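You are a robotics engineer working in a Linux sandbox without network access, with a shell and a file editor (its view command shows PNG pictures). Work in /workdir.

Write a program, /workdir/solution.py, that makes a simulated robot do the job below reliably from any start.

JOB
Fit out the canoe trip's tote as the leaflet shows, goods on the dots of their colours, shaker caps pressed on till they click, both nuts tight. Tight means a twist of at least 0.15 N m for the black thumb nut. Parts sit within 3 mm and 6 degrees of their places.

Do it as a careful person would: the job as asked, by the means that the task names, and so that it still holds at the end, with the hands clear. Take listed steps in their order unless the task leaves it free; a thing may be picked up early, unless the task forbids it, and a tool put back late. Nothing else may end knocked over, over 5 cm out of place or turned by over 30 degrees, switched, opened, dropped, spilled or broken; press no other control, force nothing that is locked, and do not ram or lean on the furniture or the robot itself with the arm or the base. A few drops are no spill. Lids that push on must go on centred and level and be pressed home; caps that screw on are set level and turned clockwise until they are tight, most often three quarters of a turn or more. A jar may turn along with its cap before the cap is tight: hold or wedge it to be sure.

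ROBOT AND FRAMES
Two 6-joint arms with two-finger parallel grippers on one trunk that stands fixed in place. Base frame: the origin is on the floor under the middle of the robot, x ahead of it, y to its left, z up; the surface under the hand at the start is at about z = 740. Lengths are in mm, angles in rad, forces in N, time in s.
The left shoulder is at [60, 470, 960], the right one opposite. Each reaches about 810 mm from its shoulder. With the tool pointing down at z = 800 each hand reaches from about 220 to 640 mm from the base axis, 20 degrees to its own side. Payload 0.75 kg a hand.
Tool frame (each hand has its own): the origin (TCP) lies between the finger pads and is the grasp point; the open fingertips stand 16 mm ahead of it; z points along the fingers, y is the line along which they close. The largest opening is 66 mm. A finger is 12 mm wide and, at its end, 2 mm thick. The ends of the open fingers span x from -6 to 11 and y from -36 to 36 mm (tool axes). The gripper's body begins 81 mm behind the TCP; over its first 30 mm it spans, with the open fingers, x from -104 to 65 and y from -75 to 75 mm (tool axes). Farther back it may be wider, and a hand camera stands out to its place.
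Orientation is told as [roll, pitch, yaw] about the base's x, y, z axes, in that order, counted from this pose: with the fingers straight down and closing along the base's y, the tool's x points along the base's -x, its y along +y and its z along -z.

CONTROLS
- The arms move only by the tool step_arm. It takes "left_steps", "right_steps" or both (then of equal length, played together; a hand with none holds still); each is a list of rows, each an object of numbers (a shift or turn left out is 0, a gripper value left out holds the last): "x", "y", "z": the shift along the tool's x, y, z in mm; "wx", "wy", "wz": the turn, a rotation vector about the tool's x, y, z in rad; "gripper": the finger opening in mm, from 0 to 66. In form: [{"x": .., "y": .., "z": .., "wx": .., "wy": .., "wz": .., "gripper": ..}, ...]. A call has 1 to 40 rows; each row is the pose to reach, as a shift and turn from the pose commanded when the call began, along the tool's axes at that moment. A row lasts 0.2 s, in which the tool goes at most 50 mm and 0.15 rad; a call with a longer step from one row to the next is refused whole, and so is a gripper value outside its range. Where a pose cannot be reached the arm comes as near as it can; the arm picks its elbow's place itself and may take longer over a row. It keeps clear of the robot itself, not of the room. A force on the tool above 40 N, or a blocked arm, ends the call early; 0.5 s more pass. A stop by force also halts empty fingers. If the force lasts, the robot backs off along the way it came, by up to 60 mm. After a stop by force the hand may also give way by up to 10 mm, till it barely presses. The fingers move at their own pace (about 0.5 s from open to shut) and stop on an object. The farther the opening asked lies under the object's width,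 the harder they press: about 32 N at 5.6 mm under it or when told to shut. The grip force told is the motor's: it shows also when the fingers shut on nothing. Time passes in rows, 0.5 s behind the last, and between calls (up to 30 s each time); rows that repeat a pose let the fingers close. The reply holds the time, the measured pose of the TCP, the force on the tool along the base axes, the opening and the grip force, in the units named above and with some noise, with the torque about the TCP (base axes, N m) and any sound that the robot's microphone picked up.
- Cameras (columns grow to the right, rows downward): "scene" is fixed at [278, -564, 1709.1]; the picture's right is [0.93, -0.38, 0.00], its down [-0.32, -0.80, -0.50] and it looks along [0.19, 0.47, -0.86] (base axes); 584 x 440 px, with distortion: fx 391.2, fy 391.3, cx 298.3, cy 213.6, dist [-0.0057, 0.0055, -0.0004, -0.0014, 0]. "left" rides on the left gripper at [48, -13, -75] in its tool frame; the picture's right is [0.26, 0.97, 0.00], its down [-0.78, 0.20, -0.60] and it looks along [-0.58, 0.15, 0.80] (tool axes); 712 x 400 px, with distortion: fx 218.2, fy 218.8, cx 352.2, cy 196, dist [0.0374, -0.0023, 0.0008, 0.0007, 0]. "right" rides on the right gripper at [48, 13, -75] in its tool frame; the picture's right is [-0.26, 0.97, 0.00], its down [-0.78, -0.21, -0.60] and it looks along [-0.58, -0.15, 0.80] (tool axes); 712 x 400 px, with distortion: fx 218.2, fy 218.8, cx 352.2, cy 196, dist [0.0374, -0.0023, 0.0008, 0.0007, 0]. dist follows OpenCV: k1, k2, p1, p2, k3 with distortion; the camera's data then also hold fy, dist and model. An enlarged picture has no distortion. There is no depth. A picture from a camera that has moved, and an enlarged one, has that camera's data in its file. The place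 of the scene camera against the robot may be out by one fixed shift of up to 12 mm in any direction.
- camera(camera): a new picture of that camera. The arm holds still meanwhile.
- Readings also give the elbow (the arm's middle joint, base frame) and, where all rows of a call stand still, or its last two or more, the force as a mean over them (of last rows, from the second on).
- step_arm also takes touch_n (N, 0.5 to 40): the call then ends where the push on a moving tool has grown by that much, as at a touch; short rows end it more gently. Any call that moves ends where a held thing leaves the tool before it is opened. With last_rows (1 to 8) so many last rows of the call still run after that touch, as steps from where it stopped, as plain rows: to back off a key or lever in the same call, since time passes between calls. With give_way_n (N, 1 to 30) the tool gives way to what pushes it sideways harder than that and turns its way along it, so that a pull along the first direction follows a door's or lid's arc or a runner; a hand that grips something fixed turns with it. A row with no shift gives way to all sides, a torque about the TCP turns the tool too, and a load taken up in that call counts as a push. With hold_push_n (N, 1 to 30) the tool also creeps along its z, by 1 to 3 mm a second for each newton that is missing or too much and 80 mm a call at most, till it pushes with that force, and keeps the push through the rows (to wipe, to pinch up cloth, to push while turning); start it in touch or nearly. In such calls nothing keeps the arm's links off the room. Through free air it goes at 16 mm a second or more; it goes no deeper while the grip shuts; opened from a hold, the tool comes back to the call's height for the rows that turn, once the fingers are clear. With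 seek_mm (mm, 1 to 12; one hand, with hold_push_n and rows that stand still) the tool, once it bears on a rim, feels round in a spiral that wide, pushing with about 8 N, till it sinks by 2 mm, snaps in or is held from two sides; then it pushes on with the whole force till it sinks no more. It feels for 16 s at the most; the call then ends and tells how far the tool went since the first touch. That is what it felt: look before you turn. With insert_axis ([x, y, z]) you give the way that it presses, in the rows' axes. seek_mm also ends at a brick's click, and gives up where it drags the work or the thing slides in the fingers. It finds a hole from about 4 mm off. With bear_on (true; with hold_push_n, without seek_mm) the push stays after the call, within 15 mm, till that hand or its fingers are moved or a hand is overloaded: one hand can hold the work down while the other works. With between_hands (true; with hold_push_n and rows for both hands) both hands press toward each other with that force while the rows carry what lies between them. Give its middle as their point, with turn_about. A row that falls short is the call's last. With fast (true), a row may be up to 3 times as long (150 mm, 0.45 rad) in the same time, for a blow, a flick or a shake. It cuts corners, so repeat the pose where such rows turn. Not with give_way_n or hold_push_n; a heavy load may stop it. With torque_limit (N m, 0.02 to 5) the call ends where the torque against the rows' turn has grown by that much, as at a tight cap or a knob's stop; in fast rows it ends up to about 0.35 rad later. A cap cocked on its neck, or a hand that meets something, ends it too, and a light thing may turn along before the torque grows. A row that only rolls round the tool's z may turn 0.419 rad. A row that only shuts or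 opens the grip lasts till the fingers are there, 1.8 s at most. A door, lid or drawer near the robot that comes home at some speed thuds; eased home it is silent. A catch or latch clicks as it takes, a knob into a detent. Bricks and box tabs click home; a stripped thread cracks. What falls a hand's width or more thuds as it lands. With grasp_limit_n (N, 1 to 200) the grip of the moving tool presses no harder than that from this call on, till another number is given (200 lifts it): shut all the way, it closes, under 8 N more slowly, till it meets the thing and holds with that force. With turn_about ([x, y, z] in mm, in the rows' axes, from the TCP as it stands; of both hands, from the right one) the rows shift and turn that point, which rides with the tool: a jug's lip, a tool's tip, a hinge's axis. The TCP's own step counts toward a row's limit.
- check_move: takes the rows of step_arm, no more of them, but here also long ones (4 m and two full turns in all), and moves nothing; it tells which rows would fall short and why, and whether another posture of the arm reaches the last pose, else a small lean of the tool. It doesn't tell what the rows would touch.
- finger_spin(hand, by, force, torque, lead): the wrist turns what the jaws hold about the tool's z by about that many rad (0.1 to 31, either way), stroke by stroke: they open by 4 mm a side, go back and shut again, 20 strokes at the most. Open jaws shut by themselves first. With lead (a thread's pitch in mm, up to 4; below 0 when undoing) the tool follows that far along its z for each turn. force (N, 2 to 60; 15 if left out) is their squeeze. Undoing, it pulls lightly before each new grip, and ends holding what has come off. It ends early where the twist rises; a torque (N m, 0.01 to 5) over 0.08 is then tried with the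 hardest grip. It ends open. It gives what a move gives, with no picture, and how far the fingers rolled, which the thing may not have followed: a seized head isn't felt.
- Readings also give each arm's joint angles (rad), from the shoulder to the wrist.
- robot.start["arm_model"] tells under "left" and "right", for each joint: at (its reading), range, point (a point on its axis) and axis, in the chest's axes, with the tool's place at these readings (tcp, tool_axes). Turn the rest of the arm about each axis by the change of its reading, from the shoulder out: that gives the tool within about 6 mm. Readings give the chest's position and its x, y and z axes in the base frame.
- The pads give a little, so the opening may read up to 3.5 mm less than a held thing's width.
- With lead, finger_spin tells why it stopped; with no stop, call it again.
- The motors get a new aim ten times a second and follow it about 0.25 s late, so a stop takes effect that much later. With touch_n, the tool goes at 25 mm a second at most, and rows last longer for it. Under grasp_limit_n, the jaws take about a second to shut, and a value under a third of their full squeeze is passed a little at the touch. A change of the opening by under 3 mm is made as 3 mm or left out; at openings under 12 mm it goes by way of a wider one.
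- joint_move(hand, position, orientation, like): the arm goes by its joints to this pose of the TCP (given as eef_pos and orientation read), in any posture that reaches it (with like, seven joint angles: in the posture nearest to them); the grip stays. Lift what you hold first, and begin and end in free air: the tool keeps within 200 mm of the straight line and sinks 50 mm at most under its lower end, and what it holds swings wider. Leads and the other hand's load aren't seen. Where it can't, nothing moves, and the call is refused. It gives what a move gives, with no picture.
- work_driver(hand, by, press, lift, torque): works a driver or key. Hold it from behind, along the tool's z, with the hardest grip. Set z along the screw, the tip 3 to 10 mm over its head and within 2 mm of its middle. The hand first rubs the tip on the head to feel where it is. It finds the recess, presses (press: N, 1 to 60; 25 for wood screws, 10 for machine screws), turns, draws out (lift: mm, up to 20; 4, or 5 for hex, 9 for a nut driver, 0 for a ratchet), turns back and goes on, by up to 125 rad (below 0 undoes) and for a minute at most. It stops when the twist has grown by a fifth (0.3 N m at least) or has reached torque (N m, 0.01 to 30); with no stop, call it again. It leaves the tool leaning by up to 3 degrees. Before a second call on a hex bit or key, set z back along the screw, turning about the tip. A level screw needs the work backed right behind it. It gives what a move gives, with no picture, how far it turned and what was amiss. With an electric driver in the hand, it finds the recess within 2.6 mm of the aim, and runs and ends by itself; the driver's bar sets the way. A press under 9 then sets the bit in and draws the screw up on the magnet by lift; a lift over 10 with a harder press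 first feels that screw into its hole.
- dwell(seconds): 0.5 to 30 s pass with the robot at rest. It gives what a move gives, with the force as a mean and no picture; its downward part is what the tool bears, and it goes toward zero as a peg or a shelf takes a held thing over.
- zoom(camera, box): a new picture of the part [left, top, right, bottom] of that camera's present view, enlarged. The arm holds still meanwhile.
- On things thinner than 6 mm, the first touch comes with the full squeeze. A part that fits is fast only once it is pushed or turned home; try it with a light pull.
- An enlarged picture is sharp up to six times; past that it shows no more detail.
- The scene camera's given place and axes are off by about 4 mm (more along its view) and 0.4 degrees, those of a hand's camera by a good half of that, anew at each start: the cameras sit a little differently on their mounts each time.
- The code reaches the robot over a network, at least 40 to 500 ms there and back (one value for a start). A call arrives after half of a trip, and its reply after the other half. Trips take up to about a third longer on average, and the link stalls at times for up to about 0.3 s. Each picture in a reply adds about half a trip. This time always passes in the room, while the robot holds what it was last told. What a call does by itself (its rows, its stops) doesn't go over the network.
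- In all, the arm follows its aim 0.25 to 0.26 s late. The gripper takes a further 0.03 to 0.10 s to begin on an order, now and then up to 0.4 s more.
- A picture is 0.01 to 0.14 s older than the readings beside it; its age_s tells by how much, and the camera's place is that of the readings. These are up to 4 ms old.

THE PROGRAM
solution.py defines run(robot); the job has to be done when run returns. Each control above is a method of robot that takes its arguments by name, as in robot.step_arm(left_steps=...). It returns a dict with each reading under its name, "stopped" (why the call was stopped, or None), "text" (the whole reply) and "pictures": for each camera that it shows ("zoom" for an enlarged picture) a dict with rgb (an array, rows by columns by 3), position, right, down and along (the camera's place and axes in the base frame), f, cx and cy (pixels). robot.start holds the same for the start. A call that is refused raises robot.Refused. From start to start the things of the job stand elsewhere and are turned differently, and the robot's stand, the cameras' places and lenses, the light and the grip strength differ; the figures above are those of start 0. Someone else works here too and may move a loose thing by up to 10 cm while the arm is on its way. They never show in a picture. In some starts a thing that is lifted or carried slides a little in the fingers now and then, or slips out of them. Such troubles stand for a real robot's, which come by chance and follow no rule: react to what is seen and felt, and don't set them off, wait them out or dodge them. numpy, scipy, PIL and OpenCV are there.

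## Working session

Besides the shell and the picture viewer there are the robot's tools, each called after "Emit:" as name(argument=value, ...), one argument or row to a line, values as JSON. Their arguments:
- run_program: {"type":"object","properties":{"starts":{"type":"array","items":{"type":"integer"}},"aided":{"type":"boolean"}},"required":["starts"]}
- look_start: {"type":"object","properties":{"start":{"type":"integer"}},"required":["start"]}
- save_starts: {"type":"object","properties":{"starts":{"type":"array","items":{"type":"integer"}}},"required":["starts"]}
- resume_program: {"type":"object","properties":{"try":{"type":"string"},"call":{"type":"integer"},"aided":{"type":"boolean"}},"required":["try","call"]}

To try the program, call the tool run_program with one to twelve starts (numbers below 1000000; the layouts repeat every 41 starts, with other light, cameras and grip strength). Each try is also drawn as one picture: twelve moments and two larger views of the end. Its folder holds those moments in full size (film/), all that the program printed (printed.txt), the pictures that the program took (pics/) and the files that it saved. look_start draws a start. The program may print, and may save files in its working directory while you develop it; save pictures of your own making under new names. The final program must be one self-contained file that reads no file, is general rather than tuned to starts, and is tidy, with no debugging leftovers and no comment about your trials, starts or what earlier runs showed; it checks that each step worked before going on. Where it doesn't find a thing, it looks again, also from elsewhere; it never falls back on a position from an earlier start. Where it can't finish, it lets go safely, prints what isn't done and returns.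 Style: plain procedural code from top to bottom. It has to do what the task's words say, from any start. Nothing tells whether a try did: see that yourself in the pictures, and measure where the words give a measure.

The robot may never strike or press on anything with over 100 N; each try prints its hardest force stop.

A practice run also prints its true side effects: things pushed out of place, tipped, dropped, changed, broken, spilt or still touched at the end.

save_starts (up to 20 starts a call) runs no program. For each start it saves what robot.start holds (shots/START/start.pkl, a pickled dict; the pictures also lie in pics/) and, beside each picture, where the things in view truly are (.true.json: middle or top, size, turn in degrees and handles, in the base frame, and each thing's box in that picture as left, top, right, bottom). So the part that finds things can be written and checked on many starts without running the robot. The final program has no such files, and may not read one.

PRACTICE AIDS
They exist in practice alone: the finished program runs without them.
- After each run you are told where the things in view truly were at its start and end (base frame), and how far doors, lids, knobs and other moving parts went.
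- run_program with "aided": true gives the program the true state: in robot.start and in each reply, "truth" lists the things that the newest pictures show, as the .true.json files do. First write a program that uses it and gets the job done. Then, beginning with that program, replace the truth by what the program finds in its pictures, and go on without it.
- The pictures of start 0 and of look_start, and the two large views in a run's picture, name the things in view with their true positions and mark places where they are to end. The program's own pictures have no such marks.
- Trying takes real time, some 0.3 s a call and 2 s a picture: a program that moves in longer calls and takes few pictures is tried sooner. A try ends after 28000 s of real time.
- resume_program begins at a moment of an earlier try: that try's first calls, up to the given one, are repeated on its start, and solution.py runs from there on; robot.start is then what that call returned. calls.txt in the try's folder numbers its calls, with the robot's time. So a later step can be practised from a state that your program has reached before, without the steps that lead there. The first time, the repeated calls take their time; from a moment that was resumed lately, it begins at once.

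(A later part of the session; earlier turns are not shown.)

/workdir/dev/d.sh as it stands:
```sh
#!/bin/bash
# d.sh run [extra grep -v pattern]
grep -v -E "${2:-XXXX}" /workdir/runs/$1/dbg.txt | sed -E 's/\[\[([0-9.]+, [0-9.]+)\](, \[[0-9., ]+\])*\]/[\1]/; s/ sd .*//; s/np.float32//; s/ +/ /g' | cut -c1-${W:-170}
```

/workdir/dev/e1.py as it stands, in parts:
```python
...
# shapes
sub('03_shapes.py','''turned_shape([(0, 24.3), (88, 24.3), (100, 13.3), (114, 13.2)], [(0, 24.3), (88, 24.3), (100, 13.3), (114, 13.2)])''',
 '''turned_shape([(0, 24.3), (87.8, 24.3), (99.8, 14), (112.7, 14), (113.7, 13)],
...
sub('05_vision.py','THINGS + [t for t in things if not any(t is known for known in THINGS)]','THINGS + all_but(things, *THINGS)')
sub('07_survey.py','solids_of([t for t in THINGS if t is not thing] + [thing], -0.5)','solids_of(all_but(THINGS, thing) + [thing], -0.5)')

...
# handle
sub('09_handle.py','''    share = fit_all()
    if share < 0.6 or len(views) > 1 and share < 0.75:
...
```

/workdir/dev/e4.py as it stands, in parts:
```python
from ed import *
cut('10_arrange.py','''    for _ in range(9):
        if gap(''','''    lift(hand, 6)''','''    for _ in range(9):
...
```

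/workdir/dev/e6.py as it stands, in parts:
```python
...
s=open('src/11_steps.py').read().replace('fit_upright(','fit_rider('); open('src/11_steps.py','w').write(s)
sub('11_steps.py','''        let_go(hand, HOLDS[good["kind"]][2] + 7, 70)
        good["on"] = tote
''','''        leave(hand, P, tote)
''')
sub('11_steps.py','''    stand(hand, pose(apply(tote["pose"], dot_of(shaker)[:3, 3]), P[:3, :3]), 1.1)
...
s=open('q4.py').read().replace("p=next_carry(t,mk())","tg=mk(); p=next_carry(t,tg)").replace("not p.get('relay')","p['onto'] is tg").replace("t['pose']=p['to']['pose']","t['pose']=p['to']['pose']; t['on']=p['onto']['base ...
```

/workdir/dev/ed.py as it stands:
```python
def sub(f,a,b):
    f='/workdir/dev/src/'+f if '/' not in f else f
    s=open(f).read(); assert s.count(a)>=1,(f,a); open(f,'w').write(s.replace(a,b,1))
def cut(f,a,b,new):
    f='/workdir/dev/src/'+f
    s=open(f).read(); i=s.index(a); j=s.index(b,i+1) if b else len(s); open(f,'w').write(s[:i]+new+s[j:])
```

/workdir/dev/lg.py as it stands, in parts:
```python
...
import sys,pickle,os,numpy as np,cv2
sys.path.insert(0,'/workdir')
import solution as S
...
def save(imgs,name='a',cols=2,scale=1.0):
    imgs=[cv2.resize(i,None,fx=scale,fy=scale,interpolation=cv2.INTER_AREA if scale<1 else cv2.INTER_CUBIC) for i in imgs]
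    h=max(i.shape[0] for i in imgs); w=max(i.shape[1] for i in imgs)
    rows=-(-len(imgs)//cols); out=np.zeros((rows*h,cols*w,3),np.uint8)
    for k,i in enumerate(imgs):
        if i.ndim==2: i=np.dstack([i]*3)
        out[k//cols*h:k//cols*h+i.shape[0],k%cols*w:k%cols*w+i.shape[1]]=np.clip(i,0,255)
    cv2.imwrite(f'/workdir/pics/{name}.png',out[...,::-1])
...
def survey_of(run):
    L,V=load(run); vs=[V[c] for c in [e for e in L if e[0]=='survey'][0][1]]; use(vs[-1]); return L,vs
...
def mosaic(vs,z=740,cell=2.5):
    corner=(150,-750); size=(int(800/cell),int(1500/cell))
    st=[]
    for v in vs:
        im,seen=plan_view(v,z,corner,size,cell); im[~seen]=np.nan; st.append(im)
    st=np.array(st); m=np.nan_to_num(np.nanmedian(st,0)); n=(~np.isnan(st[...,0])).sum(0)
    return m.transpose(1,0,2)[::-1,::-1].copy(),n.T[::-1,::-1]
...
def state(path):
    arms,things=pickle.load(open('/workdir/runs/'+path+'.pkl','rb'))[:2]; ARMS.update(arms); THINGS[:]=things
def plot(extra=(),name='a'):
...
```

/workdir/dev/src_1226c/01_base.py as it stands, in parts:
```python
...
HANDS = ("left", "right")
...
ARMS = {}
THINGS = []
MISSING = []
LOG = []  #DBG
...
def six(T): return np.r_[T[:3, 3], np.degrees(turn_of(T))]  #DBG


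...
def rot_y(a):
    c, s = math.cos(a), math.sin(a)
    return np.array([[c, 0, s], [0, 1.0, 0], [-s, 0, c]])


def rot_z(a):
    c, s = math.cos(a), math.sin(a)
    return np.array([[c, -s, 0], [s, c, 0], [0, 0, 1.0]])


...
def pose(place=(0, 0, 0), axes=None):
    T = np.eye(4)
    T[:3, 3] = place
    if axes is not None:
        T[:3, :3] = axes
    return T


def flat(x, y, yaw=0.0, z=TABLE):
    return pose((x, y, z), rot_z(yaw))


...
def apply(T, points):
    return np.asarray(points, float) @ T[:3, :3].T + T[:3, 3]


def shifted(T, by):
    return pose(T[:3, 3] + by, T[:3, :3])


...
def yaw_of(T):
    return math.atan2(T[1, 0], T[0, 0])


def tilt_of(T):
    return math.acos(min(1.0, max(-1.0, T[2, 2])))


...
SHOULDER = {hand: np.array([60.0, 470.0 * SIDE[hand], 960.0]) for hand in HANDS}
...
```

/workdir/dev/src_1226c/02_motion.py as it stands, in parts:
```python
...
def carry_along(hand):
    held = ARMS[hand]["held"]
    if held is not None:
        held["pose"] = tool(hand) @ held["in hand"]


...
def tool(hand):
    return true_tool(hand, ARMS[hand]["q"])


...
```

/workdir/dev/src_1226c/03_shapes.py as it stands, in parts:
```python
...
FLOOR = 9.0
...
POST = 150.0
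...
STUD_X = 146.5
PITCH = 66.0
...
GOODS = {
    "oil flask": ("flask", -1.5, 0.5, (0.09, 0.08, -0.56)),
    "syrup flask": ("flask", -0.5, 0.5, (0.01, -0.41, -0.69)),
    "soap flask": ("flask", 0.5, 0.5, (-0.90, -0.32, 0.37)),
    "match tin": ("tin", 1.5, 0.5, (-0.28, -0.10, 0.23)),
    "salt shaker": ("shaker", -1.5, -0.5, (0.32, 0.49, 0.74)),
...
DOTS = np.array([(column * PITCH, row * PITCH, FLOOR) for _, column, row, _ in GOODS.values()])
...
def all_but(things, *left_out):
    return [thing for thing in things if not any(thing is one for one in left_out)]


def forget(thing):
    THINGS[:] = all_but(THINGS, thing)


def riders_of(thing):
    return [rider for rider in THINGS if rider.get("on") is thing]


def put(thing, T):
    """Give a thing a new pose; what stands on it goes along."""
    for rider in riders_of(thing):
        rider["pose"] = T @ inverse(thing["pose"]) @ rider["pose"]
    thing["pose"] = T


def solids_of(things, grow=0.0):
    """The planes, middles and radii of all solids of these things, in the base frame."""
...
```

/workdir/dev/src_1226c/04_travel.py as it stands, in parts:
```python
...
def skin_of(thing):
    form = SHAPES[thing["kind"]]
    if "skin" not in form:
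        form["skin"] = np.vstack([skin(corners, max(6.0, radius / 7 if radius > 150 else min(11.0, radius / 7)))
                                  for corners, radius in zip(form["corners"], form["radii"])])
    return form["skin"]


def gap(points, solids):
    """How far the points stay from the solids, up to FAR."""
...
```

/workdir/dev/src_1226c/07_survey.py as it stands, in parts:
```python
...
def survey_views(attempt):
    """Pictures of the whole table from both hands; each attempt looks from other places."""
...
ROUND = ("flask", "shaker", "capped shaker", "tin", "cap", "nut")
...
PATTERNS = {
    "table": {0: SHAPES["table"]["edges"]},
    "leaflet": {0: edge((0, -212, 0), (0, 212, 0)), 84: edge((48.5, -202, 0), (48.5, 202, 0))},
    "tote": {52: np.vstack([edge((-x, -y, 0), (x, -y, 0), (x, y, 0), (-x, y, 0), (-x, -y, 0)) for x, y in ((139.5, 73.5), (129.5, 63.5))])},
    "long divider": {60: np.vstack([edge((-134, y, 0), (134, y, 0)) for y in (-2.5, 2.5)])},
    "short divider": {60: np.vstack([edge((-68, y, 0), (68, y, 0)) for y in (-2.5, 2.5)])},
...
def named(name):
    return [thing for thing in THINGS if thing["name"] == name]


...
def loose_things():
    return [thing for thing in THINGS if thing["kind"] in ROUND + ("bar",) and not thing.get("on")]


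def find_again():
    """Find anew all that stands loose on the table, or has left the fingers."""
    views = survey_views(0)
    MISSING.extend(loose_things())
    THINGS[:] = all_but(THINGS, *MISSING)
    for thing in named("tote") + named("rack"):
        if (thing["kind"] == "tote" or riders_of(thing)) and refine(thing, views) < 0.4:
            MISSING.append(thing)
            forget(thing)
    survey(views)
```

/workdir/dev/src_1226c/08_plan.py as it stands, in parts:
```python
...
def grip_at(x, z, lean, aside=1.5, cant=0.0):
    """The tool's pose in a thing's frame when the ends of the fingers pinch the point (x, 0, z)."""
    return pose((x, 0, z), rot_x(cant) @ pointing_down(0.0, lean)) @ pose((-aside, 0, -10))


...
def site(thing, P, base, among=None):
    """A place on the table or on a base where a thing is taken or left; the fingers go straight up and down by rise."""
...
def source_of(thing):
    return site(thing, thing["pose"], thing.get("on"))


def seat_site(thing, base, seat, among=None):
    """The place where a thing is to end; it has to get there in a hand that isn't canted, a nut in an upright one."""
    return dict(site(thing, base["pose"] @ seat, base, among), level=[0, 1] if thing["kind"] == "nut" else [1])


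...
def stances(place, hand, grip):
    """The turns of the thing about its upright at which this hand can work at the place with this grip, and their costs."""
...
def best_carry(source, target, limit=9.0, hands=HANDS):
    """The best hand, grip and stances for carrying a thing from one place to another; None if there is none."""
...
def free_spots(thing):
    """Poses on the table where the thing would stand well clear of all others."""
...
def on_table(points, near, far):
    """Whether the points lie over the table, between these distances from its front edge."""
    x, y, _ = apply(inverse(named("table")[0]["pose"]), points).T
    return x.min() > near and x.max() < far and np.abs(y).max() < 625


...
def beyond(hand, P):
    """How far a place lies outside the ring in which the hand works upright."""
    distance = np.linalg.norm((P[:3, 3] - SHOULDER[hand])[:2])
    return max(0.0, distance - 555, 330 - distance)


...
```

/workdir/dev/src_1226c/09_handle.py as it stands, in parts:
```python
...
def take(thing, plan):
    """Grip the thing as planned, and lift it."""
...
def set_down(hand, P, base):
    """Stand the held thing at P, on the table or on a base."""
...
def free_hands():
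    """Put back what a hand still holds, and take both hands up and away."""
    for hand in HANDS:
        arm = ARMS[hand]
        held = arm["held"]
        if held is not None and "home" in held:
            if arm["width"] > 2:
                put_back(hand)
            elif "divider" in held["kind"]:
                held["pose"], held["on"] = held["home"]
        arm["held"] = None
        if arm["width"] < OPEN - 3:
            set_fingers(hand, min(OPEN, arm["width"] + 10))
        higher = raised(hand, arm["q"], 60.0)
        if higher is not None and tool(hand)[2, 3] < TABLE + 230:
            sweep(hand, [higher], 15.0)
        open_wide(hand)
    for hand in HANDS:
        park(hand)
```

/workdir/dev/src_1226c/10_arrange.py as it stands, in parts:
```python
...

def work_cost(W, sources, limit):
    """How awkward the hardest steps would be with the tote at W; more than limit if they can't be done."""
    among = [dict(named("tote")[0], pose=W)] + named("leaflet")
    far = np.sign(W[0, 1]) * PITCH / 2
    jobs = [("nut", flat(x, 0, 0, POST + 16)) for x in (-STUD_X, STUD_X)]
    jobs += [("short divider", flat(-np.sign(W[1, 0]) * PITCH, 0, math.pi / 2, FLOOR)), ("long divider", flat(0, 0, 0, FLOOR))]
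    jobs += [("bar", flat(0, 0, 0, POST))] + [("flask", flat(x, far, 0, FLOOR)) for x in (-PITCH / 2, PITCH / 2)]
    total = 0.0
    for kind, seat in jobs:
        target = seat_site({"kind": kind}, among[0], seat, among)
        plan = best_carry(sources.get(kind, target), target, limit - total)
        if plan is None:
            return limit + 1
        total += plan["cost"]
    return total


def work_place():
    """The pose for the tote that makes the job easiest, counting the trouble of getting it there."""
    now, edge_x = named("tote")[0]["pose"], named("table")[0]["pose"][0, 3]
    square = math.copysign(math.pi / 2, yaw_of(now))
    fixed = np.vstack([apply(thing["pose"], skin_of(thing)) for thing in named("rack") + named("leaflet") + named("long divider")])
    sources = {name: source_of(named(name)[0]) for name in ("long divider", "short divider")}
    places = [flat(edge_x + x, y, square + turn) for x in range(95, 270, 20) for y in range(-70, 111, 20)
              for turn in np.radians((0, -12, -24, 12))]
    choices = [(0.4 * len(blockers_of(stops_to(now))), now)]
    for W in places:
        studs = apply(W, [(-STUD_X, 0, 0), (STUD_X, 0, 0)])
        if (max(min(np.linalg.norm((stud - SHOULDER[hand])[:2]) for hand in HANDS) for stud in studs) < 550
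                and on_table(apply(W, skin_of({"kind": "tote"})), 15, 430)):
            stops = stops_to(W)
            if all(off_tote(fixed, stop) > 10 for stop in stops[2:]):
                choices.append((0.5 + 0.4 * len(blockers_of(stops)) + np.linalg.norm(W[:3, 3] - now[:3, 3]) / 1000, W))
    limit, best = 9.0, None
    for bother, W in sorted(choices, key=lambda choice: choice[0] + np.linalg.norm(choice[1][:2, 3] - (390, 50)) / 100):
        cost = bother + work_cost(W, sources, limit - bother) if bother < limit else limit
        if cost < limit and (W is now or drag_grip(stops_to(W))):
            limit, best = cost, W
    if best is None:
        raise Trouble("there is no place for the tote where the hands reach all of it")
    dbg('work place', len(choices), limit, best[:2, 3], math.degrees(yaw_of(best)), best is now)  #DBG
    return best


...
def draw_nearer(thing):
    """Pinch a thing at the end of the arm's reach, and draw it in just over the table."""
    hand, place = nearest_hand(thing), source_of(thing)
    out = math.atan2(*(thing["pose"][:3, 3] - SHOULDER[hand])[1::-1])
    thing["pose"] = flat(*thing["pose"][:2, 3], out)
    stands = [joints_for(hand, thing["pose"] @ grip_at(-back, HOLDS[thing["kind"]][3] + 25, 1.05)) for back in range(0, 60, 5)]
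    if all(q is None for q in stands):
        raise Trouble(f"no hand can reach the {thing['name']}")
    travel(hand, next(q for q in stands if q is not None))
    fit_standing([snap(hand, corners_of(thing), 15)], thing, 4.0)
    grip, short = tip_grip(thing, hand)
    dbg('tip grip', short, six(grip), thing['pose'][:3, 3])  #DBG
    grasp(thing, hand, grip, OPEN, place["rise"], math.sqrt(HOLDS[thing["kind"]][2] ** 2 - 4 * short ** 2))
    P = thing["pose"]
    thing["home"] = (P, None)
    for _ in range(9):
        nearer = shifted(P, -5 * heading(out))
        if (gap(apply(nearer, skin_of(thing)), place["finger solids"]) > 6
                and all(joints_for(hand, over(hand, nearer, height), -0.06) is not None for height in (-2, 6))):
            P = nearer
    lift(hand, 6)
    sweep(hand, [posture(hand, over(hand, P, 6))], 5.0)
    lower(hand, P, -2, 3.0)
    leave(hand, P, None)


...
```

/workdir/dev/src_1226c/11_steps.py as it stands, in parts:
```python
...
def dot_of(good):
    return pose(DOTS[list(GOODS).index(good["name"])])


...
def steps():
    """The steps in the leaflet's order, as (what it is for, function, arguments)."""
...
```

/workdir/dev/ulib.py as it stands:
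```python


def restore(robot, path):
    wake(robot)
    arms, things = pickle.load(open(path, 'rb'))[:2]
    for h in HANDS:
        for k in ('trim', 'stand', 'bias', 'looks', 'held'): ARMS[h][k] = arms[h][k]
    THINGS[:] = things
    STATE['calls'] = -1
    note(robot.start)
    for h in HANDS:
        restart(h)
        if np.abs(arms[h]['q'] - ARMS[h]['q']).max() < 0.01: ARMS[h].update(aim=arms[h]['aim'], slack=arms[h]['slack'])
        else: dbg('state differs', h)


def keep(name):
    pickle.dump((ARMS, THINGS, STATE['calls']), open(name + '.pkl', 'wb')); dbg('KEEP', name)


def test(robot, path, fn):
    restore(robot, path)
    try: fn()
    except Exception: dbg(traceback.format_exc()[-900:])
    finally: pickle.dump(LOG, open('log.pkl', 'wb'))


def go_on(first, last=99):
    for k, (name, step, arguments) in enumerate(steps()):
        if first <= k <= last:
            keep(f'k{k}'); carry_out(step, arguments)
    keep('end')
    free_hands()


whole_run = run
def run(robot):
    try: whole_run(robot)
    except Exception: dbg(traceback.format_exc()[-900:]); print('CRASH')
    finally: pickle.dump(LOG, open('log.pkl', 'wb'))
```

```bash
cd /workdir/runs; for f in 0[2-4]*/dbg.txt; do grep -B12 -H "left the tool" $f | grep -E "gripped|left the tool" | awk -v f=$f '/gripped/{g=$4" "$5} /left the tool/{print f, $1, g}'; done 2>/dev/null | cut -c1-120; ls -d 0[2-4]* | wc -l; tail -5 043_start13/dbg.txt | cut -c1-200
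```

```text
028_start4/dbg.txt 028_start4/dbg.txt:[41 
029_start4/dbg.txt 029_start4/dbg.txt:[72 
032_start0/dbg.txt 032_start0/dbg.txt:[843 
032_start6/dbg.txt 032_start6/dbg.txt:[788 nut 26.9
032_start6/dbg.txt 032_start6/dbg.txt:[1010 nut 26.9
032_start9/dbg.txt 032_start9/dbg.txt:[99 bar 23.1
039_start10/dbg.txt 039_start10/dbg.txt:[374 cinnamon shaker
039_start10/dbg.txt 039_start10/dbg.txt:[752 nut 26.7
039_start5/dbg.txt 039_start5/dbg.txt:[269 soap flask
041_start14/dbg.txt 041_start14/dbg.txt:[149 salt shaker
043_start16/dbg.txt 043_start16/dbg.txt:[381 match tin
043_start6/dbg.txt 043_start6/dbg.txt:[529 salt shaker
043_start6/dbg.txt 043_start6/dbg.txt:[584 salt shaker
59
[714 1220s]     search shaker 0.0 [0.77, 0.79]
[714 1220s]     search cap 0.0 [0.79, 0.79, 0.75, 0.72, 0.4]
[714 1220s]     search nut 0.0 [0.7099999785423279, 0.6800000071525574]
[714 1220s] TROUBLE no hand can bring the salt shaker to its place ['carry_out', 'put_good', 'fetch', 'make_way']
[714 1220s] KEEP trouble713
```

```bash
cd /workdir/dev; cat > q21.py <<'E'
from lg import *
import time
state('043_start13/k11')
salt=named('salt shaker')[0]; tote=named('tote')[0]
print(six(tote['pose']), salt['pose'][:3,3], (tote['pose']@dot_of(salt))[:3,3])
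tg=seat_site(salt,tote,dot_of(salt)); src=source_of(salt)
for a,b in ((src,src),(tg,tg),(src,tg)):
    for h in HANDS:
        p=best_carry(a,b,9.0,[h])
        print(h,p and (round(p['cost'],2),round(180-math.degrees(tilt_of(p['grip']))),p['from']['q'].round(2),p['to']['q'].round(2)))
plot([dict(kind='shaker',pose=tote['pose']@dot_of(salt),col=(255,0,0))])
E
python3 q21.py
```

```text
[4.62770759e+02 6.73573636e+01 7.40398954e+02 1.63927807e-01
 3.04163487e-01 7.85350561e+01] [353.11218927 -99.25714946 740.        ] [475.48394273 -36.21700882 749.43910471]
left (np.float64(0.28), 18, array([ 1.1 ,  1.03,  0.74, -0.06,  1.11,  0.47]), array([ 1.1 ,  1.03,  0.74, -0.06,  1.11,  0.47]))
right (np.float64(0.0), 0, array([ 0.91,  0.61,  1.53, -0.02,  0.97, -0.  ]), array([ 0.91,  0.61,  1.53, -0.02,  0.97, -0.  ]))
left None
right None
left None
right None
```

View /workdir/pics/a.png

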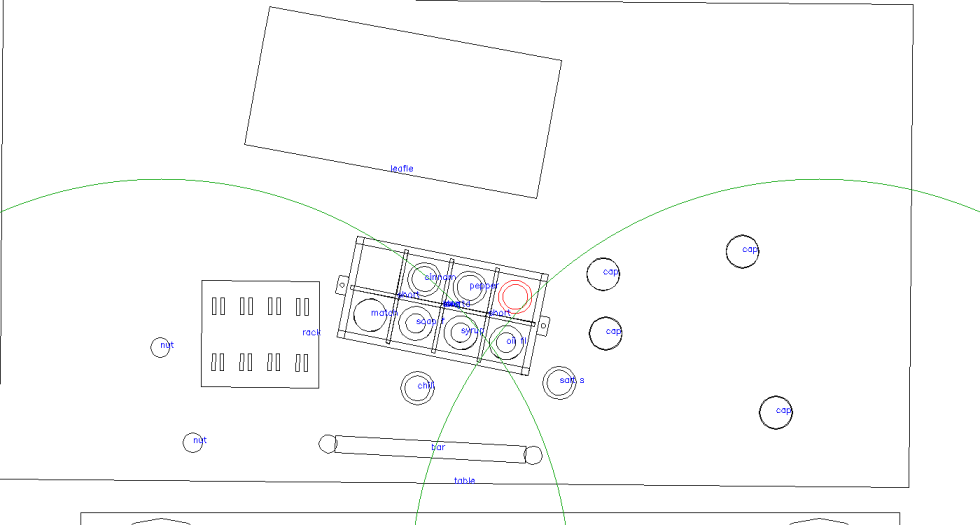

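```bash
cd /workdir/dev; cat dry.py; ls ../shots; ls ../runs | grep -E "^0(39|43)"
```

```text
from lg import *
import time
def world(s):
    tr=truth_of(s); THINGS.clear()
    for h in HANDS:
        ARMS[h]={'trim':np.zeros(30),'stand':np.eye(4),'held':None,'width':66.}
        ARMS[h]['q']=ARMS[h]['aim']=parking(h)
    seen=[]
    for t in tr:
        n=t['name']; x,y,_=t['centre']; yaw=np.radians(t.get('yaw',0) or 0)
        if any(np.hypot(x-a,y-b)<10 for a,b in seen): continue
        seen.append((x,y))
        k={'plywood tote':'tote','carrying bar':'bar','shaker cap':'cap'}.get(n,n)
        if k in GOODS: THINGS.append({'kind':GOODS[k][0],'name':k,'pose':flat(x,y)})
        elif k in SHAPES: THINGS.append({'kind':k,'name':k,'pose':flat(x,y,yaw,TABLE+(8 if 'divider' in k else 0))})
    x,y=named('long divider')[0]['pose'][:2,3]
    THINGS.extend([{'kind':'rack','name':'rack','pose':flat(x,y)},{'kind':'table','name':'table','pose':flat(x-200,0)},{'kind':'leaflet','name':'leaflet','pose':flat(x+260,0)}])
    if os.path.exists(f'/workdir/runs/014_start{s}/state2.pkl'):
        th=pickle.load(open(f'/workdir/runs/014_start{s}/state2.pkl','rb'))[1]
        THINGS[:]=[t for t in THINGS if t['kind'] not in('cap','leaflet')]+[t for t in th if t['kind'] in('cap','nut','leaflet')]
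    else:
        rng=np.random.default_rng(s)
        for k,n,sg in(('cap',4,-1),('nut',2,1)):
            while len(named(k))<n:
                t=new_thing(k); sp=[P for P in free_spots(t) if 150<sg*P[1,3]<530 and P[0,3]<680 and min(np.linalg.norm(P[:2,3]-u['pose'][:2,3]) for u in THINGS)>80]
                t['pose']=sp[rng.integers(len(sp))]; THINGS.append(t)
def go(hand,q,tag):
    t0=time.time(); legs=route(hand,ARMS[hand]['aim'],q); ARMS[hand]['q']=ARMS[hand]['aim']=q
    return '' if legs and time.time()-t0<2 else f' [{tag} route {legs and len(legs)} {time.time()-t0:.1f}s]'
def carry(thing,mk):
    out=thing['name'][:5]+':'
    for k in range(3):
        t0=time.time(); tg=mk(); p=next_carry(thing,tg)
        if p is None:
            src=source_of(thing); out+=f" NONE(src {best_carry(src,src) is not None}, tgt {best_carry(tg,tg) is not None})"; thing['pose']=tg['pose']; break
        h=p['hand']; ARMS[OTHER[h]]['q']=ARMS[OTHER[h]]['aim']=parking(OTHER[h]); src=source_of(thing)
        out+=f"{h[0].upper()}{np.degrees(p['lean']):.0f}({p['cost']:.1f})"+(f'[{time.time()-t0:.0f}s]' if time.time()-t0>5 else '')
        ARMS[h]['width']=src['opening']; out+=go(h,joints_for(h,shifted(p['from']['pose']@p['grip'],src['rise']*UP)),'pick')
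        ARMS[h].update(held=thing,width=HOLDS[thing['kind']][2]); thing['in hand']=inverse(p['grip'])
        out+=go(h,joints_for(h,shifted(p['to']['pose']@p['grip'],(src if p.get('relay') else tg)['rise']*UP)),'carry')
        ARMS[h]['held']=None; thing['pose']=p['to']['pose']
        if not p.get('relay'): break
        out+='>'
    return out
if __name__=='__main__':
  for a in sys.argv[1:]:
    s,*tp=map(float,a.split(',')); world(int(s)); tote=named('tote')[0]; t0=time.time(); o=[]
    if tp: tote['pose']=flat(tp[0],tp[1],np.radians(tp[2]))
    on=lambda x,y,z,yaw=0: tote['pose']@flat(x,y,yaw,z)
    t=named('long divider')[0]; o.append(carry(t,lambda:site(t,on(0,0,FLOOR),7,50)))
    for t,x in zip(named('short divider'),sorted((-66,0,66),key=lambda x:on(x,0,0)[1,3])): o.append(carry(t,lambda:site(t,on(x,0,FLOOR,np.pi/2),7,68)))
    for row in(0.5,-0.5):
        for n,(k,c,r,_) in sorted(GOODS.items(),key=lambda e:abs(e[1][1])):
            if r==row: t=named(n)[0]; o.append(carry(t,lambda:site(t,on(c*66,r*66,FLOOR),7,68)))
    for t,c in zip(named('cap'),(-.5,.5,-1.5,1.5)): o.append(carry(t,lambda:site(t,on(c*66,-33,FLOOR+76),7,25)))
    t=named('bar')[0]; o.append(carry(t,lambda:site(t,on(0,0,POST),10,35)))
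    for t,x in zip(named('nut'),(-STUD_X,STUD_X)): o.append(carry(t,lambda:site(t,on(x,0,POST+16),10,25,0.0)))
    print(a,round(time.time()-t0),' '.join(o),flush=True)
0
1
10
11
12
13
14
15
16
17
18
19
2
3
4
5
6
7
8
9
039_start1
039_start10
039_start11
039_start12
039_start14
039_start2
039_start5
039_start7
039_start8
039_start9
043_start0
043_start13
043_start15
043_start16
043_start17
043_start18
043_start19
043_start3
043_start4
043_start6
```

```bash
cd /workdir/dev; cat > dry3.py <<'E'
"""kinematic dry run of the whole job: dry3.py seed... (seed%20 = layout; seeds>=20 are jittered)"""
from lg import *
import time,glob,traceback
OUT=[]
def play_rows(hand,path,pressing=False,grip=None,**o):
    ARMS[hand].update(q=np.array(path[-1]),aim=np.array(path[-1])); carry_along(hand); return True
def set_fingers(hand,w,**o): ARMS[hand]['width']=w
def close_on(hand,w): ARMS[hand]['width']=w-1.2
def fit(views,things,free,reach=12): return [(0.8,300)]*len(things)
def snap(hand,*a): return {'hand':hand,'pose':tool(hand)}
def find_dots(*a):
    t=named('tote')[0]; put(t,flat(*(t['pose'][:2,3]+rng.normal(size=2)*3),yaw_of(t['pose'])+rng.normal()*0.015)); return [],[]
def dbg(*a):
    if a[0] in('plan','aside','work place','tip grip'): OUT.append(a)
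S.play_rows,S.set_fingers,S.close_on,S.fit,S.snap,S.find_dots,S.dbg=play_rows,set_fingers,close_on,fit,snap,find_dots,dbg
S.press=lambda *a:True; S.turn_nut=lambda *a:True; S.nut_height=lambda *a:0.0
def world(seed):
    global rng
    rng=np.random.default_rng(seed)
    state(sorted(glob.glob(f'/workdir/runs/0[34][39]_start{seed%20}/k0.pkl'))[-1][14:-4])
    if seed>=20:
        goods=[t for t in THINGS if t['name'] in GOODS]; ps=[t['pose'] for t in goods]
        for t,k in zip(goods,rng.permutation(8)): t['pose']=ps[k]
        tote=named('tote')[0]
        if rng.random()<0.5: tote['pose']=tote['pose']@pose(axes=rot_z(np.pi))
        for t in THINGS:
            if t['kind'] in ROUND+('tote','bar','rack'):
                for _ in range(10):
                    P=flat(*(t['pose'][:2,3]+rng.uniform(-25,25,2)),yaw_of(t['pose'])+rng.uniform(-.1,.1)); pts=apply(P,skin_of(t))
                    if on_table(pts,10,600) and gap(pts,solids_of(all_but(THINGS,t,*named('table'),*riders_of(t))))>22 and min(np.linalg.norm((P[:3,3]-SHOULDER[h])[:2]) for h in HANDS)<755: put(t,P); break
if __name__=='__main__':
  for seed in map(int,sys.argv[1:]):
    world(seed); OUT.clear(); t0=time.time(); res='ok'; slow=(0,'')
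    for k,(name,step,args) in enumerate(steps()):
        snapshot=pickle.dumps((ARMS,THINGS,0)); t1=time.time()
        try: step(*args)
        except Exception as e:
            res=f"FAIL k{k} {name}: {e!r} {[f.name for f in traceback.extract_tb(e.__traceback__)][1:]}"; os.makedirs('/workdir/runs/dry',exist_ok=True); open(f'/workdir/runs/dry/f{seed}.pkl','wb').write(snapshot); break
        slow=max(slow,(round(time.time()-t1),name))
    w=[a for a in OUT if a[0]=='work place']; pl=[a for a in OUT if a[0]=='plan']
    print(seed,res,'| tote',w and (np.round(w[0][3]).tolist(),round(w[0][4]),round(w[0][2],1)),'aside',sum(a[0]=='aside' for a in OUT),'tip',sum(a[0]=='tip grip' for a in OUT),'relays',sum(a[5] for a in pl),'worst',pl and max((round(float(a[3]),1),a[1]) for a in pl if not a[5]),'%.0fs'%(time.time()-t0),slow,flush=True)
E
export OMP_NUM_THREADS=1 OPENBLAS_NUM_THREADS=1; (timeout 550 python3 dry3.py 13 0 2 4 > /tmp/a.txt 2>&1 &  timeout 550 python3 dry3.py 1 3 5 6 > /tmp/b.txt 2>&1; wait); cat /tmp/a.txt /tmp/b.txt | cut -c1-260
```

```text
13 FAIL k1 the long divider: Trouble("the long divider doesn't go in") ['put_long_divider', 'slot_in'] | tote ([464.0, 70.0], 78, np.float64(1.5)) aside 1 tip 0 relays 0 worst (0.1, 'long divider') 4s (3, "the tote's place")
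0 FAIL k1 the long divider: Trouble("the long divider doesn't go in") ['put_long_divider', 'slot_in'] | tote ([351.0, 10.0], -90, np.float64(1.4)) aside 1 tip 0 relays 0 worst (0.1, 'long divider') 6s (6, "the tote's place")
2 FAIL k1 the long divider: Trouble("the long divider doesn't go in") ['put_long_divider', 'slot_in'] | tote ([432.0, 70.0], 90, np.float64(0.9)) aside 0 tip 0 relays 0 worst (0.3, 'long divider') 3s (3, "the tote's place")
4 FAIL k1 the long divider: Trouble("the long divider doesn't go in") ['put_long_divider', 'slot_in'] | tote ([428.0, 57.0], -91, np.float64(0.6)) aside 0 tip 0 relays 0 worst (0.2, 'long divider') 2s (1, "the tote's place")
1 FAIL k1 the long divider: Trouble("the long divider doesn't go in") ['put_long_divider', 'slot_in'] | tote ([396.0, 30.0], 90, np.float64(1.6)) aside 1 tip 0 relays 0 worst (0.1, 'long divider') 6s (5, "the tote's place")
3 FAIL k1 the long divider: Trouble("the long divider doesn't go in") ['put_long_divider', 'slot_in'] | tote ([406.0, 30.0], 90, np.float64(1.6)) aside 1 tip 0 relays 0 worst (0.1, 'long divider') 4s (4, "the tote's place")
5 FAIL k1 the long divider: Trouble("the long divider doesn't go in") ['put_long_divider', 'slot_in'] | tote ([430.0, 12.0], -91, np.float64(1.1)) aside 0 tip 0 relays 0 worst (0.1, 'long divider') 5s (5, "the tote's place")
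6 FAIL k1 the long divider: Trouble("the long divider doesn't go in") ['put_long_divider', 'slot_in'] | tote ([429.0, 70.0], 90, np.float64(1.5)) aside 1 tip 0 relays 0 worst (0.1, 'long divider') 4s (4, "the tote's place")
```

```bash
cd /workdir/dev; python3 - <<'E'
from ed import *
sub('/workdir/dev/dry3.py',"def world(seed):","_lower=S.lower\nS.lower=lambda hand,P,height,pace=6.0:_lower(hand,P,max(height,0.0),pace)\ndef world(seed):")
sub('/workdir/dev/dry3.py',"round(w[0][2],1)","round(float(w[0][2]),1)")
E
export OMP_NUM_THREADS=1 OPENBLAS_NUM_THREADS=1; (timeout 550 python3 dry3.py 13 0 2 4 > /tmp/a.txt 2>&1 &  timeout 550 python3 dry3.py 1 3 5 6 > /tmp/b.txt 2>&1; wait); cat /tmp/a.txt /tmp/b.txt | cut -c1-260
```

```text
13 FAIL k11 the salt shaker: Trouble('no hand can bring the salt shaker to its place') ['put_good', 'fetch', 'make_way'] | tote ([464.0, 70.0], 78, 1.5) aside 1 tip 0 relays 3 worst (1.5, 'pepper shaker') 17s (4, 'the cinnamon shaker')
0 ok | tote ([351.0, 10.0], -90, 1.4) aside 1 tip 0 relays 1 worst (1.2, 'salt shaker') 23s (6, "the tote's place")
2 ok | tote ([432.0, 70.0], 90, 0.9) aside 0 tip 0 relays 7 worst (1.5, 'match tin') 35s (8, 'the match tin')
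4 ok | tote ([428.0, 57.0], -91, 0.6) aside 0 tip 0 relays 4 worst (2.0, 'salt shaker') 29s (8, 'the oil flask')
1 ok | tote ([396.0, 30.0], 90, 1.6) aside 1 tip 0 relays 3 worst (1.6, 'cinnamon shaker') 33s (10, 'starting the right nut')
3 ok | tote ([406.0, 30.0], 90, 1.6) aside 1 tip 0 relays 5 worst (1.5, 'cinnamon shaker') 29s (9, 'starting the right nut')
5 ok | tote ([430.0, 12.0], -91, 1.1) aside 0 tip 0 relays 3 worst (1.4, 'salt shaker') 24s (4, "the tote's place")
6 ok | tote ([429.0, 70.0], 90, 1.5) aside 1 tip 0 relays 8 worst (1.5, 'match tin') 41s (9, 'starting the right nut')
```

```bash
cd /workdir/dev; python3 - <<'E'
from ed import *
cut('10_arrange.py',"def work_cost(","def work_place(",'''def work_cost(W, sources, limit):
    """How awkward the hardest steps would be with the tote a little beyond W; more than limit if they can't be done."""
    tote = dict(named("tote")[0], pose=shifted(W, (6, 0, 0)))
    goods = [{"kind": kind, "pose": tote["pose"] @ pose(dot)} for (kind, *_), dot in zip(GOODS.values(), DOTS)]
    around_it = [tote] + named("leaflet")
    jobs = [("nut", flat(x, 0, 0, POST + 16)) for x in (-STUD_X, STUD_X)]
    jobs += [("short divider", flat(-np.sign(W[1, 0]) * PITCH, 0, math.pi / 2, FLOOR)), ("long divider", flat(0, 0, 0, FLOOR))]
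    targets = [seat_site({"kind": kind}, tote, seat, around_it) for kind, seat in jobs + [("bar", flat(0, 0, 0, POST))]]
    targets += [seat_site(good, tote, pose(dot), around_it + goods) for good, dot in zip(goods, DOTS) if dot[1] * W[0, 1] > 0]
    total = 0.0
    for target in targets:
        plan = best_carry(sources.get(target["thing"]["kind"], target), target, limit - total)
        if plan is None:
            return limit + 1
        total += plan["cost"]
    return total


''')
E
./build.sh ulib.py; export OMP_NUM_THREADS=1 OPENBLAS_NUM_THREADS=1; (timeout 570 python3 dry3.py 13 0 2 4 7 9 11 15 17 19 > /tmp/a.txt 2>&1 &  timeout 570 python3 dry3.py 1 3 5 6 8 10 12 14 16 18 > /tmp/b.txt 2>&1; wait); cat /tmp/a.txt /tmp/b.txt | cut -c1-260
```

```text
2367 ../solution.py
13 ok | tote ([404.0, 70.0], 66, 3.1) aside 3 tip 0 relays 4 worst (1.6, 'cinnamon shaker') 96s (73, "the tote's place")
0 ok | tote ([351.0, 10.0], -90, 2.0) aside 1 tip 0 relays 1 worst (1.2, 'salt shaker') 34s (16, "the tote's place")
2 ok | tote ([332.0, 70.0], 90, 2.5) aside 1 tip 0 relays 3 worst (2.9, 'salt shaker') 102s (76, "the tote's place")
4 ok | tote ([428.0, 57.0], -91, 1.8) aside 0 tip 0 relays 4 worst (2.0, 'salt shaker') 47s (20, "the tote's place")
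7 ok | tote ([408.0, 79.0], -86, 1.7) aside 0 tip 0 relays 5 worst (1.2, 'syrup flask') 41s (15, "the tote's place")
9 ok | tote ([361.0, -30.0], 90, 3.6) aside 1 tip 0 relays 1 worst (1.3, 'oil flask') 25s (9, "the tote's place")
11 ok | tote ([406.0, 10.0], -114, 2.2) aside 0 tip 0 relays 2 worst (1.6, 'salt shaker') 33s (15, "the tote's place")
15 ok | tote ([408.0, 45.0], -91, 2.0) aside 1 tip 0 relays 3 worst (1.4, 'cap') 66s (49, "the tote's place")
17 ok | tote ([414.0, 42.0], -88, 1.7) aside 0 tip 0 relays 4 worst (1.5, 'salt shaker') 39s (16, "the tote's place")
19 ok | tote ([409.0, 70.0], -102, 1.9) aside 0 tip 0 relays 4 worst (2.0, 'match tin') 44s (24, "the tote's place")
1 ok | tote ([396.0, 30.0], 78, 2.9) aside 1 tip 0 relays 3 worst (1.4, 'match tin') 48s (22, "the tote's place")
3 ok | tote ([406.0, 10.0], 90, 3.2) aside 1 tip 0 relays 3 worst (1.6, 'cap') 26s (9, "the tote's place")
5 ok | tote ([302.0, 70.0], -90, 1.9) aside 1 tip 0 relays 2 worst (1.5, 'match tin') 64s (45, "the tote's place")
6 ok | tote ([409.0, 50.0], 90, 3.2) aside 1 tip 0 relays 6 worst (1.5, 'chili shaker') 49s (15, "the tote's place")
8 ok | tote ([355.0, 30.0], -90, 2.5) aside 1 tip 0 relays 1 worst (1.4, 'oil flask') 32s (15, "the tote's place")
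10 ok | tote ([325.0, 70.0], 90, 2.5) aside 1 tip 0 relays 4 worst (1.4, 'cinnamon shaker') 110s (77, "the tote's place")
12 ok | tote ([375.0, 50.0], -90, 2.3) aside 1 tip 0 relays 3 worst (1.2, 'salt shaker') 42s (22, "the tote's place")
14 ok | tote ([405.0, 90.0], -90, 2.6) aside 1 tip 1 relays 5 worst (1.5, 'cap') 36s (9, "the tote's place")
16 ok | tote ([333.0, 70.0], 90, 2.5) aside 1 tip 0 relays 3 worst (1.4, 'cinnamon shaker') 110s (90, "the tote's place")
18 ok | tote ([403.0, 30.0], -102, 2.0) aside 0 tip 0 relays 2 worst (1.4, 'salt shaker') 35s (18, "the tote's place")
```

```bash
cd /workdir/dev; grep -n "a little beyond" src/10_arrange.py; mkdir -p /tmp/dryA && cp ../solution.py /tmp/dryA/solution.py && sed "s#sys.path.insert(0,'/workdir')#sys.path.insert(0,'/tmp/dryA')#" lg.py > /tmp/dryA/lg.py && cp dry3.py /tmp/dryA/ && cd /tmp/dryA && (OMP_NUM_THREADS=1 OPENBLAS_NUM_THREADS=1 nohup python3 dry3.py $(seq 20 79) > /tmp/dryA/out.txt 2>&1 &) ; ls /workdir/runs/043_start16 /workdir/runs/043_start16/film | head -60; sed -n 378,388p /workdir/runs/043_start16/calls.txt | cut -c1-200
```

```text
48:    """How awkward the hardest steps would be with the tote a little beyond W; more than limit if they can't be done."""
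/workdir/runs/043_start16:
calls.txt
dbg.txt
film
film.png
k0.pkl
k1.pkl
k2.pkl
k3.pkl
k4.pkl
k5.pkl
k6.pkl
k7.pkl
k8.pkl
log.pkl
pics
printed.txt
solution.py
trouble380.pkl
trouble382.pkl

/workdir/runs/043_start16/film:
00_0s.png
01_33s.png
02_74s.png
03_103s.png
04_133s.png
05_209s.png
06_264s.png
07_371s.png
08_460s.png
09_576s.png
10_798s.png
11_848s.png
378 837.9 s step_arm
379 840.3 s step_arm
380 842.2 s step_arm
381 844.4 s step_arm
382 845.9 s step_arm
383 847.9 s step_arm
```

```bash
cd /workdir/dev; python3 - <<'E'
from ed import *
# ghost of a lost thing
sub('09_handle.py','''            elif "divider" in held["kind"]:
                held["pose"], held["on"] = held["home"]
''','''            elif "divider" in held["kind"]:
                held["pose"], held["on"] = held["home"]
            else:
                lose(held)
''')
sub('03_shapes.py','''def riders_of(thing):''','''def lose(thing):
    forget(thing)
    MISSING.append(thing)


def lies(thing):
    return thing["pose"][2, 2] < 0.5


def riders_of(thing):''')
sub('07_survey.py','''    MISSING.extend(loose_things())
    THINGS[:] = all_but(THINGS, *MISSING)
''','''    for thing in loose_things():
        lose(thing)
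''')
sub('07_survey.py','''            MISSING.append(thing)
            forget(thing)
''','''            lose(thing)
''')
E
cat > u50.py <<'E'

def lay(name, yaw):
    thing = named(name)[0]
    half = min(PATTERNS[thing['kind']]) / 2
    source = source_of(thing)
    solids = solids_of(all_but(THINGS, thing, *named('table')))
    for P in sorted(free_spots(thing), key=lambda P: np.linalg.norm(P[:3, 3] - thing['pose'][:3, 3]) + 3 * min(beyond(h, P) for h in HANDS))[:60:3]:
        L = P @ pose(axes=rot_z(yaw)) @ pose((-half, 0, 24), rot_y(math.pi / 2))
        if gap(apply(L, skin_of(thing)), solids) < 25 or not on_table(apply(L, skin_of(thing)), 30, 430): continue
        target = site(thing, L, None)
        for lean in (48, 54, 60, -48, -54):
            grip = grip_at(0, 60, math.radians(lean))
            for hand in HANDS:
                a = stances(source, hand, grip)
                b = [s for s in stances(target, hand, grip) if abs(s['pose'][2, 1]) < 0.05]
                if a and b:
                    a = min(a, key=lambda s: s['cost'])
                    dbg('lay', name, hand, lean, b[0]['pose'][:3, 3])
                    take(thing, {'hand': hand, 'grip': grip, 'from': a})
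                    set_down(hand, b[0]['pose'], None)
                    return
    dbg('no way to lay', name)


def go():
    free_hands()
    for name, yaw in (('chili shaker', 0.5), ('salt shaker', 2.0), ('pepper shaker', 3.5)):
        lay(name, yaw)
    free_hands()
    keep('laid')
    LOG.append(('survey', [v['call'] for v in survey_views(0)]))
    keep('surveyed')
def run(robot): test(robot,'/workdir/runs/043_start16/trouble380.pkl', go)
E
./build.sh "ulib.py u50.py"; cat /tmp/dryA/out.txt | cut -c1-220
```

```text
2410 ../solution.py
20 ok | tote ([351.0, 10.0], 90, 2.8) aside 1 tip 0 relays 2 worst (1.5, 'oil flask') 41s (21, "the tote's place")
```

Emit:
resume_program(
  try="043_start16",
  call=381,
)

```text
start 16: the program ran to its end; ended at 1053 s after 98 calls; force stops 0; side effects: none; picture: runs/044_start16/film.png
truly, at the start (base frame, mm): plywood tote middle [496.0, 66.0, 828.0], turned 91.0 degrees; long divider middle [420.0, 270.0, 778.0], turned 0.0 degrees; short divider middle [420.0, 310.0, 778.0], turned 0.0 degrees; short divider middle [420.0, 350.0, 778.0], turned 0.0 degrees; short divider middle [420.0, 390.0, 778.0], turned 0.0 degrees; salt shaker middle [383.0, -248.0, 782.0], turned -172.0 degrees; pepper shaker middle [628.0, -429.0, 782.0], turned -26.0 degrees; cinnamon shaker middle [705.0, -302.0, 782.0], turned -104.0 degrees; chili shaker middle [544.0, -161.0, 782.0], turned -99.0 degrees; oil flask middle [408.0, -335.0, 797.0], turned -77.0 degrees; syrup flask middle [541.0, -245.0, 797.0], turned -129.0 degrees; soap flask middle [522.0, -334.0, 797.0], turned -94.0 degrees; match tin middle [695.0, -226.0, 787.0], turned -10.0 degrees; carrying bar middle [313.0, 16.0, 748.0],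 turned 92.0 degrees; shaker cap middle [282.0, -251.0, 747.0], turned -110.0 degrees; shaker cap middle [276.0, -341.0, 747.0], turned -133.0 degrees
truly, at the end (base frame, mm): plywood tote middle [382.0, 72.0, 828.0], turned 103.0 degrees; long divider middle [382.0, 72.0, 779.0], turned -78.0 degrees; short divider middle [396.0, 7.0, 779.0], turned 13.0 degrees; short divider middle [381.0, 72.0, 779.0], turned 13.0 degrees; short divider middle [368.0, 136.0, 779.0], turned 13.0 degrees; salt shaker middle [406.0, -219.0, 764.0], turned 25.0 degrees; pepper shaker middle [577.0, -505.0, 764.0], turned -70.0 degrees; cinnamon shaker middle [705.0, -302.0, 782.0], turned -104.0 degrees; chili shaker middle [455.0, -285.0, 764.0], turned 118.0 degrees; oil flask middle [372.0, -32.0, 806.0], turned -24.0 degrees; syrup flask middle [357.0, 33.0, 806.0], turned -105.0 degrees; soap flask middle [342.0, 97.0, 806.0], turned -31.0 degrees; match tin middle [219.0, 8.0, 763.0], turned 147.0 degrees; carrying bar middle [404.0, 524.0, 748.0], turned -180.0 degrees; shaker cap middle [282.0, -251.0, 747.0], turned -110.0 degrees; shaker cap middle [276.0, -341.0, 747.0], turned -133.0 degrees
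```

```bash
cd /workdir/dev; ./d.sh 044_start16 "settle|lower|fit |held" | tail -22; cat > q22.py <<'E'
from lg import *
L,vs=survey_of('044_start16')
state('044_start16/surveyed')
m,n=mosaic(vs,764,2.0)
for t in THINGS+MISSING:
    if t['name'] in GOODS: print(t['name'],t['pose'][:3,3].round(),t['pose'][:3,2].round(2))
save([m],'a',1,1.4)
E
python3 q22.py; cat /tmp/dryA/out.txt | cut -c1-220
```

```text
[3 852s] lay chili shaker right 54 [429.15, -319.96, 764.0]
[10 869s] gripped chili shaker 46.6 [-0.71, -1.27, 0.51, 0.11, -0.14, -0.47]
[20 896s] lay salt shaker right -48 [427.17, -260.86, 764.0]
[29 915s] gripped salt shaker 46.2 [-1.87, 0.1, 2.4, 0.08, 0.11, -0.1]
[37 938s] lay pepper shaker right 48 [620.83, -489.74, 764.0]
[44 954s] gripped pepper shaker 46.2 [-0.05, -0.43, 0.18, -0.35, -0.95, -0.13]
[56 987s] KEEP laid
[98 1053s] KEEP surveyed
oil flask [379. -35. 749.] [-0.  0.  1.]
syrup flask [364.  30. 749.] [-0. -0.  1.]
soap flask [349.  93. 750.] [-0.  0.  1.]
salt shaker [ 429. -260.  764.] [-0.41  0.91  0.  ]
pepper shaker [ 622. -494.  764.] [-0.94 -0.35  0.  ]
chili shaker [ 431. -319.  764.] [0.88 0.48 0.  ]
cinnamon shaker [ 712. -305.  740.] [-0. -0.  1.]
20 ok | tote ([351.0, 10.0], 90, 2.8) aside 1 tip 0 relays 2 worst (1.5, 'oil flask') 41s (21, "the tote's place")
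21 ok | tote ([356.0, 50.0], 90, 2.6) aside 1 tip 0 relays 3 worst (1.4, 'cinnamon shaker') 49s (22, "the tote's place")
22 ok | tote ([392.0, 30.0], -102, 1.7) aside 0 tip 0 relays 2 worst (3.3, 'pepper shaker') 48s (28, "the tote's place")
23 ok | tote ([406.0, 30.0], 90, 3.2) aside 1 tip 0 relays 4 worst (2.0, 'soap flask') 33s (8, "the tote's place")
24 ok | tote ([344.0, 90.0], -78, 1.8) aside 1 tip 0 relays 2 worst (1.4, 'salt shaker') 70s (43, "the tote's place")
25 ok | tote ([302.0, 50.0], 90, 2.6) aside 1 tip 0 relays 2 worst (1.7, 'cinnamon shaker') 107s (81, "the tote's place")
26 ok | tote ([409.0, 50.0], 90, 3.2) aside 1 tip 0 relays 7 worst (1.2, 'chili shaker') 39s (12, "the tote's place")
27 ok | tote ([403.0, 30.0], -102, 1.9) aside 0 tip 0 relays 2 worst (1.3, 'salt shaker') 57s (38, "the tote's place")
28 ok | tote ([375.0, 50.0], 90, 2.5) aside 1 tip 0 relays 4 worst (1.5, 'match tin') 58s (28, "the tote's place")
29 ok | tote ([401.0, -30.0], -102, 2.8) aside 1 tip 0 relays 1 worst (1.3, 'syrup flask') 29s (7, 'the match tin')
30 ok | tote ([325.0, 70.0], 90, 2.4) aside 1 tip 0 relays 4 worst (1.3, 'cinnamon shaker') 93s (72, "the tote's place")
31 ok | tote ([406.0, 10.0], -102, 1.8) aside 0 tip 0 relays 2 worst (1.4, 'salt shaker') 33s (16, "the tote's place")/workdir/dev/lg.py:63: RuntimeWarning: All-NaN slice encountered
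  st=np.array(st); m=np.nan_to_num(np.nanmedian(st,0)); n=(~np.isnan(st[...,0])).sum(0)
```

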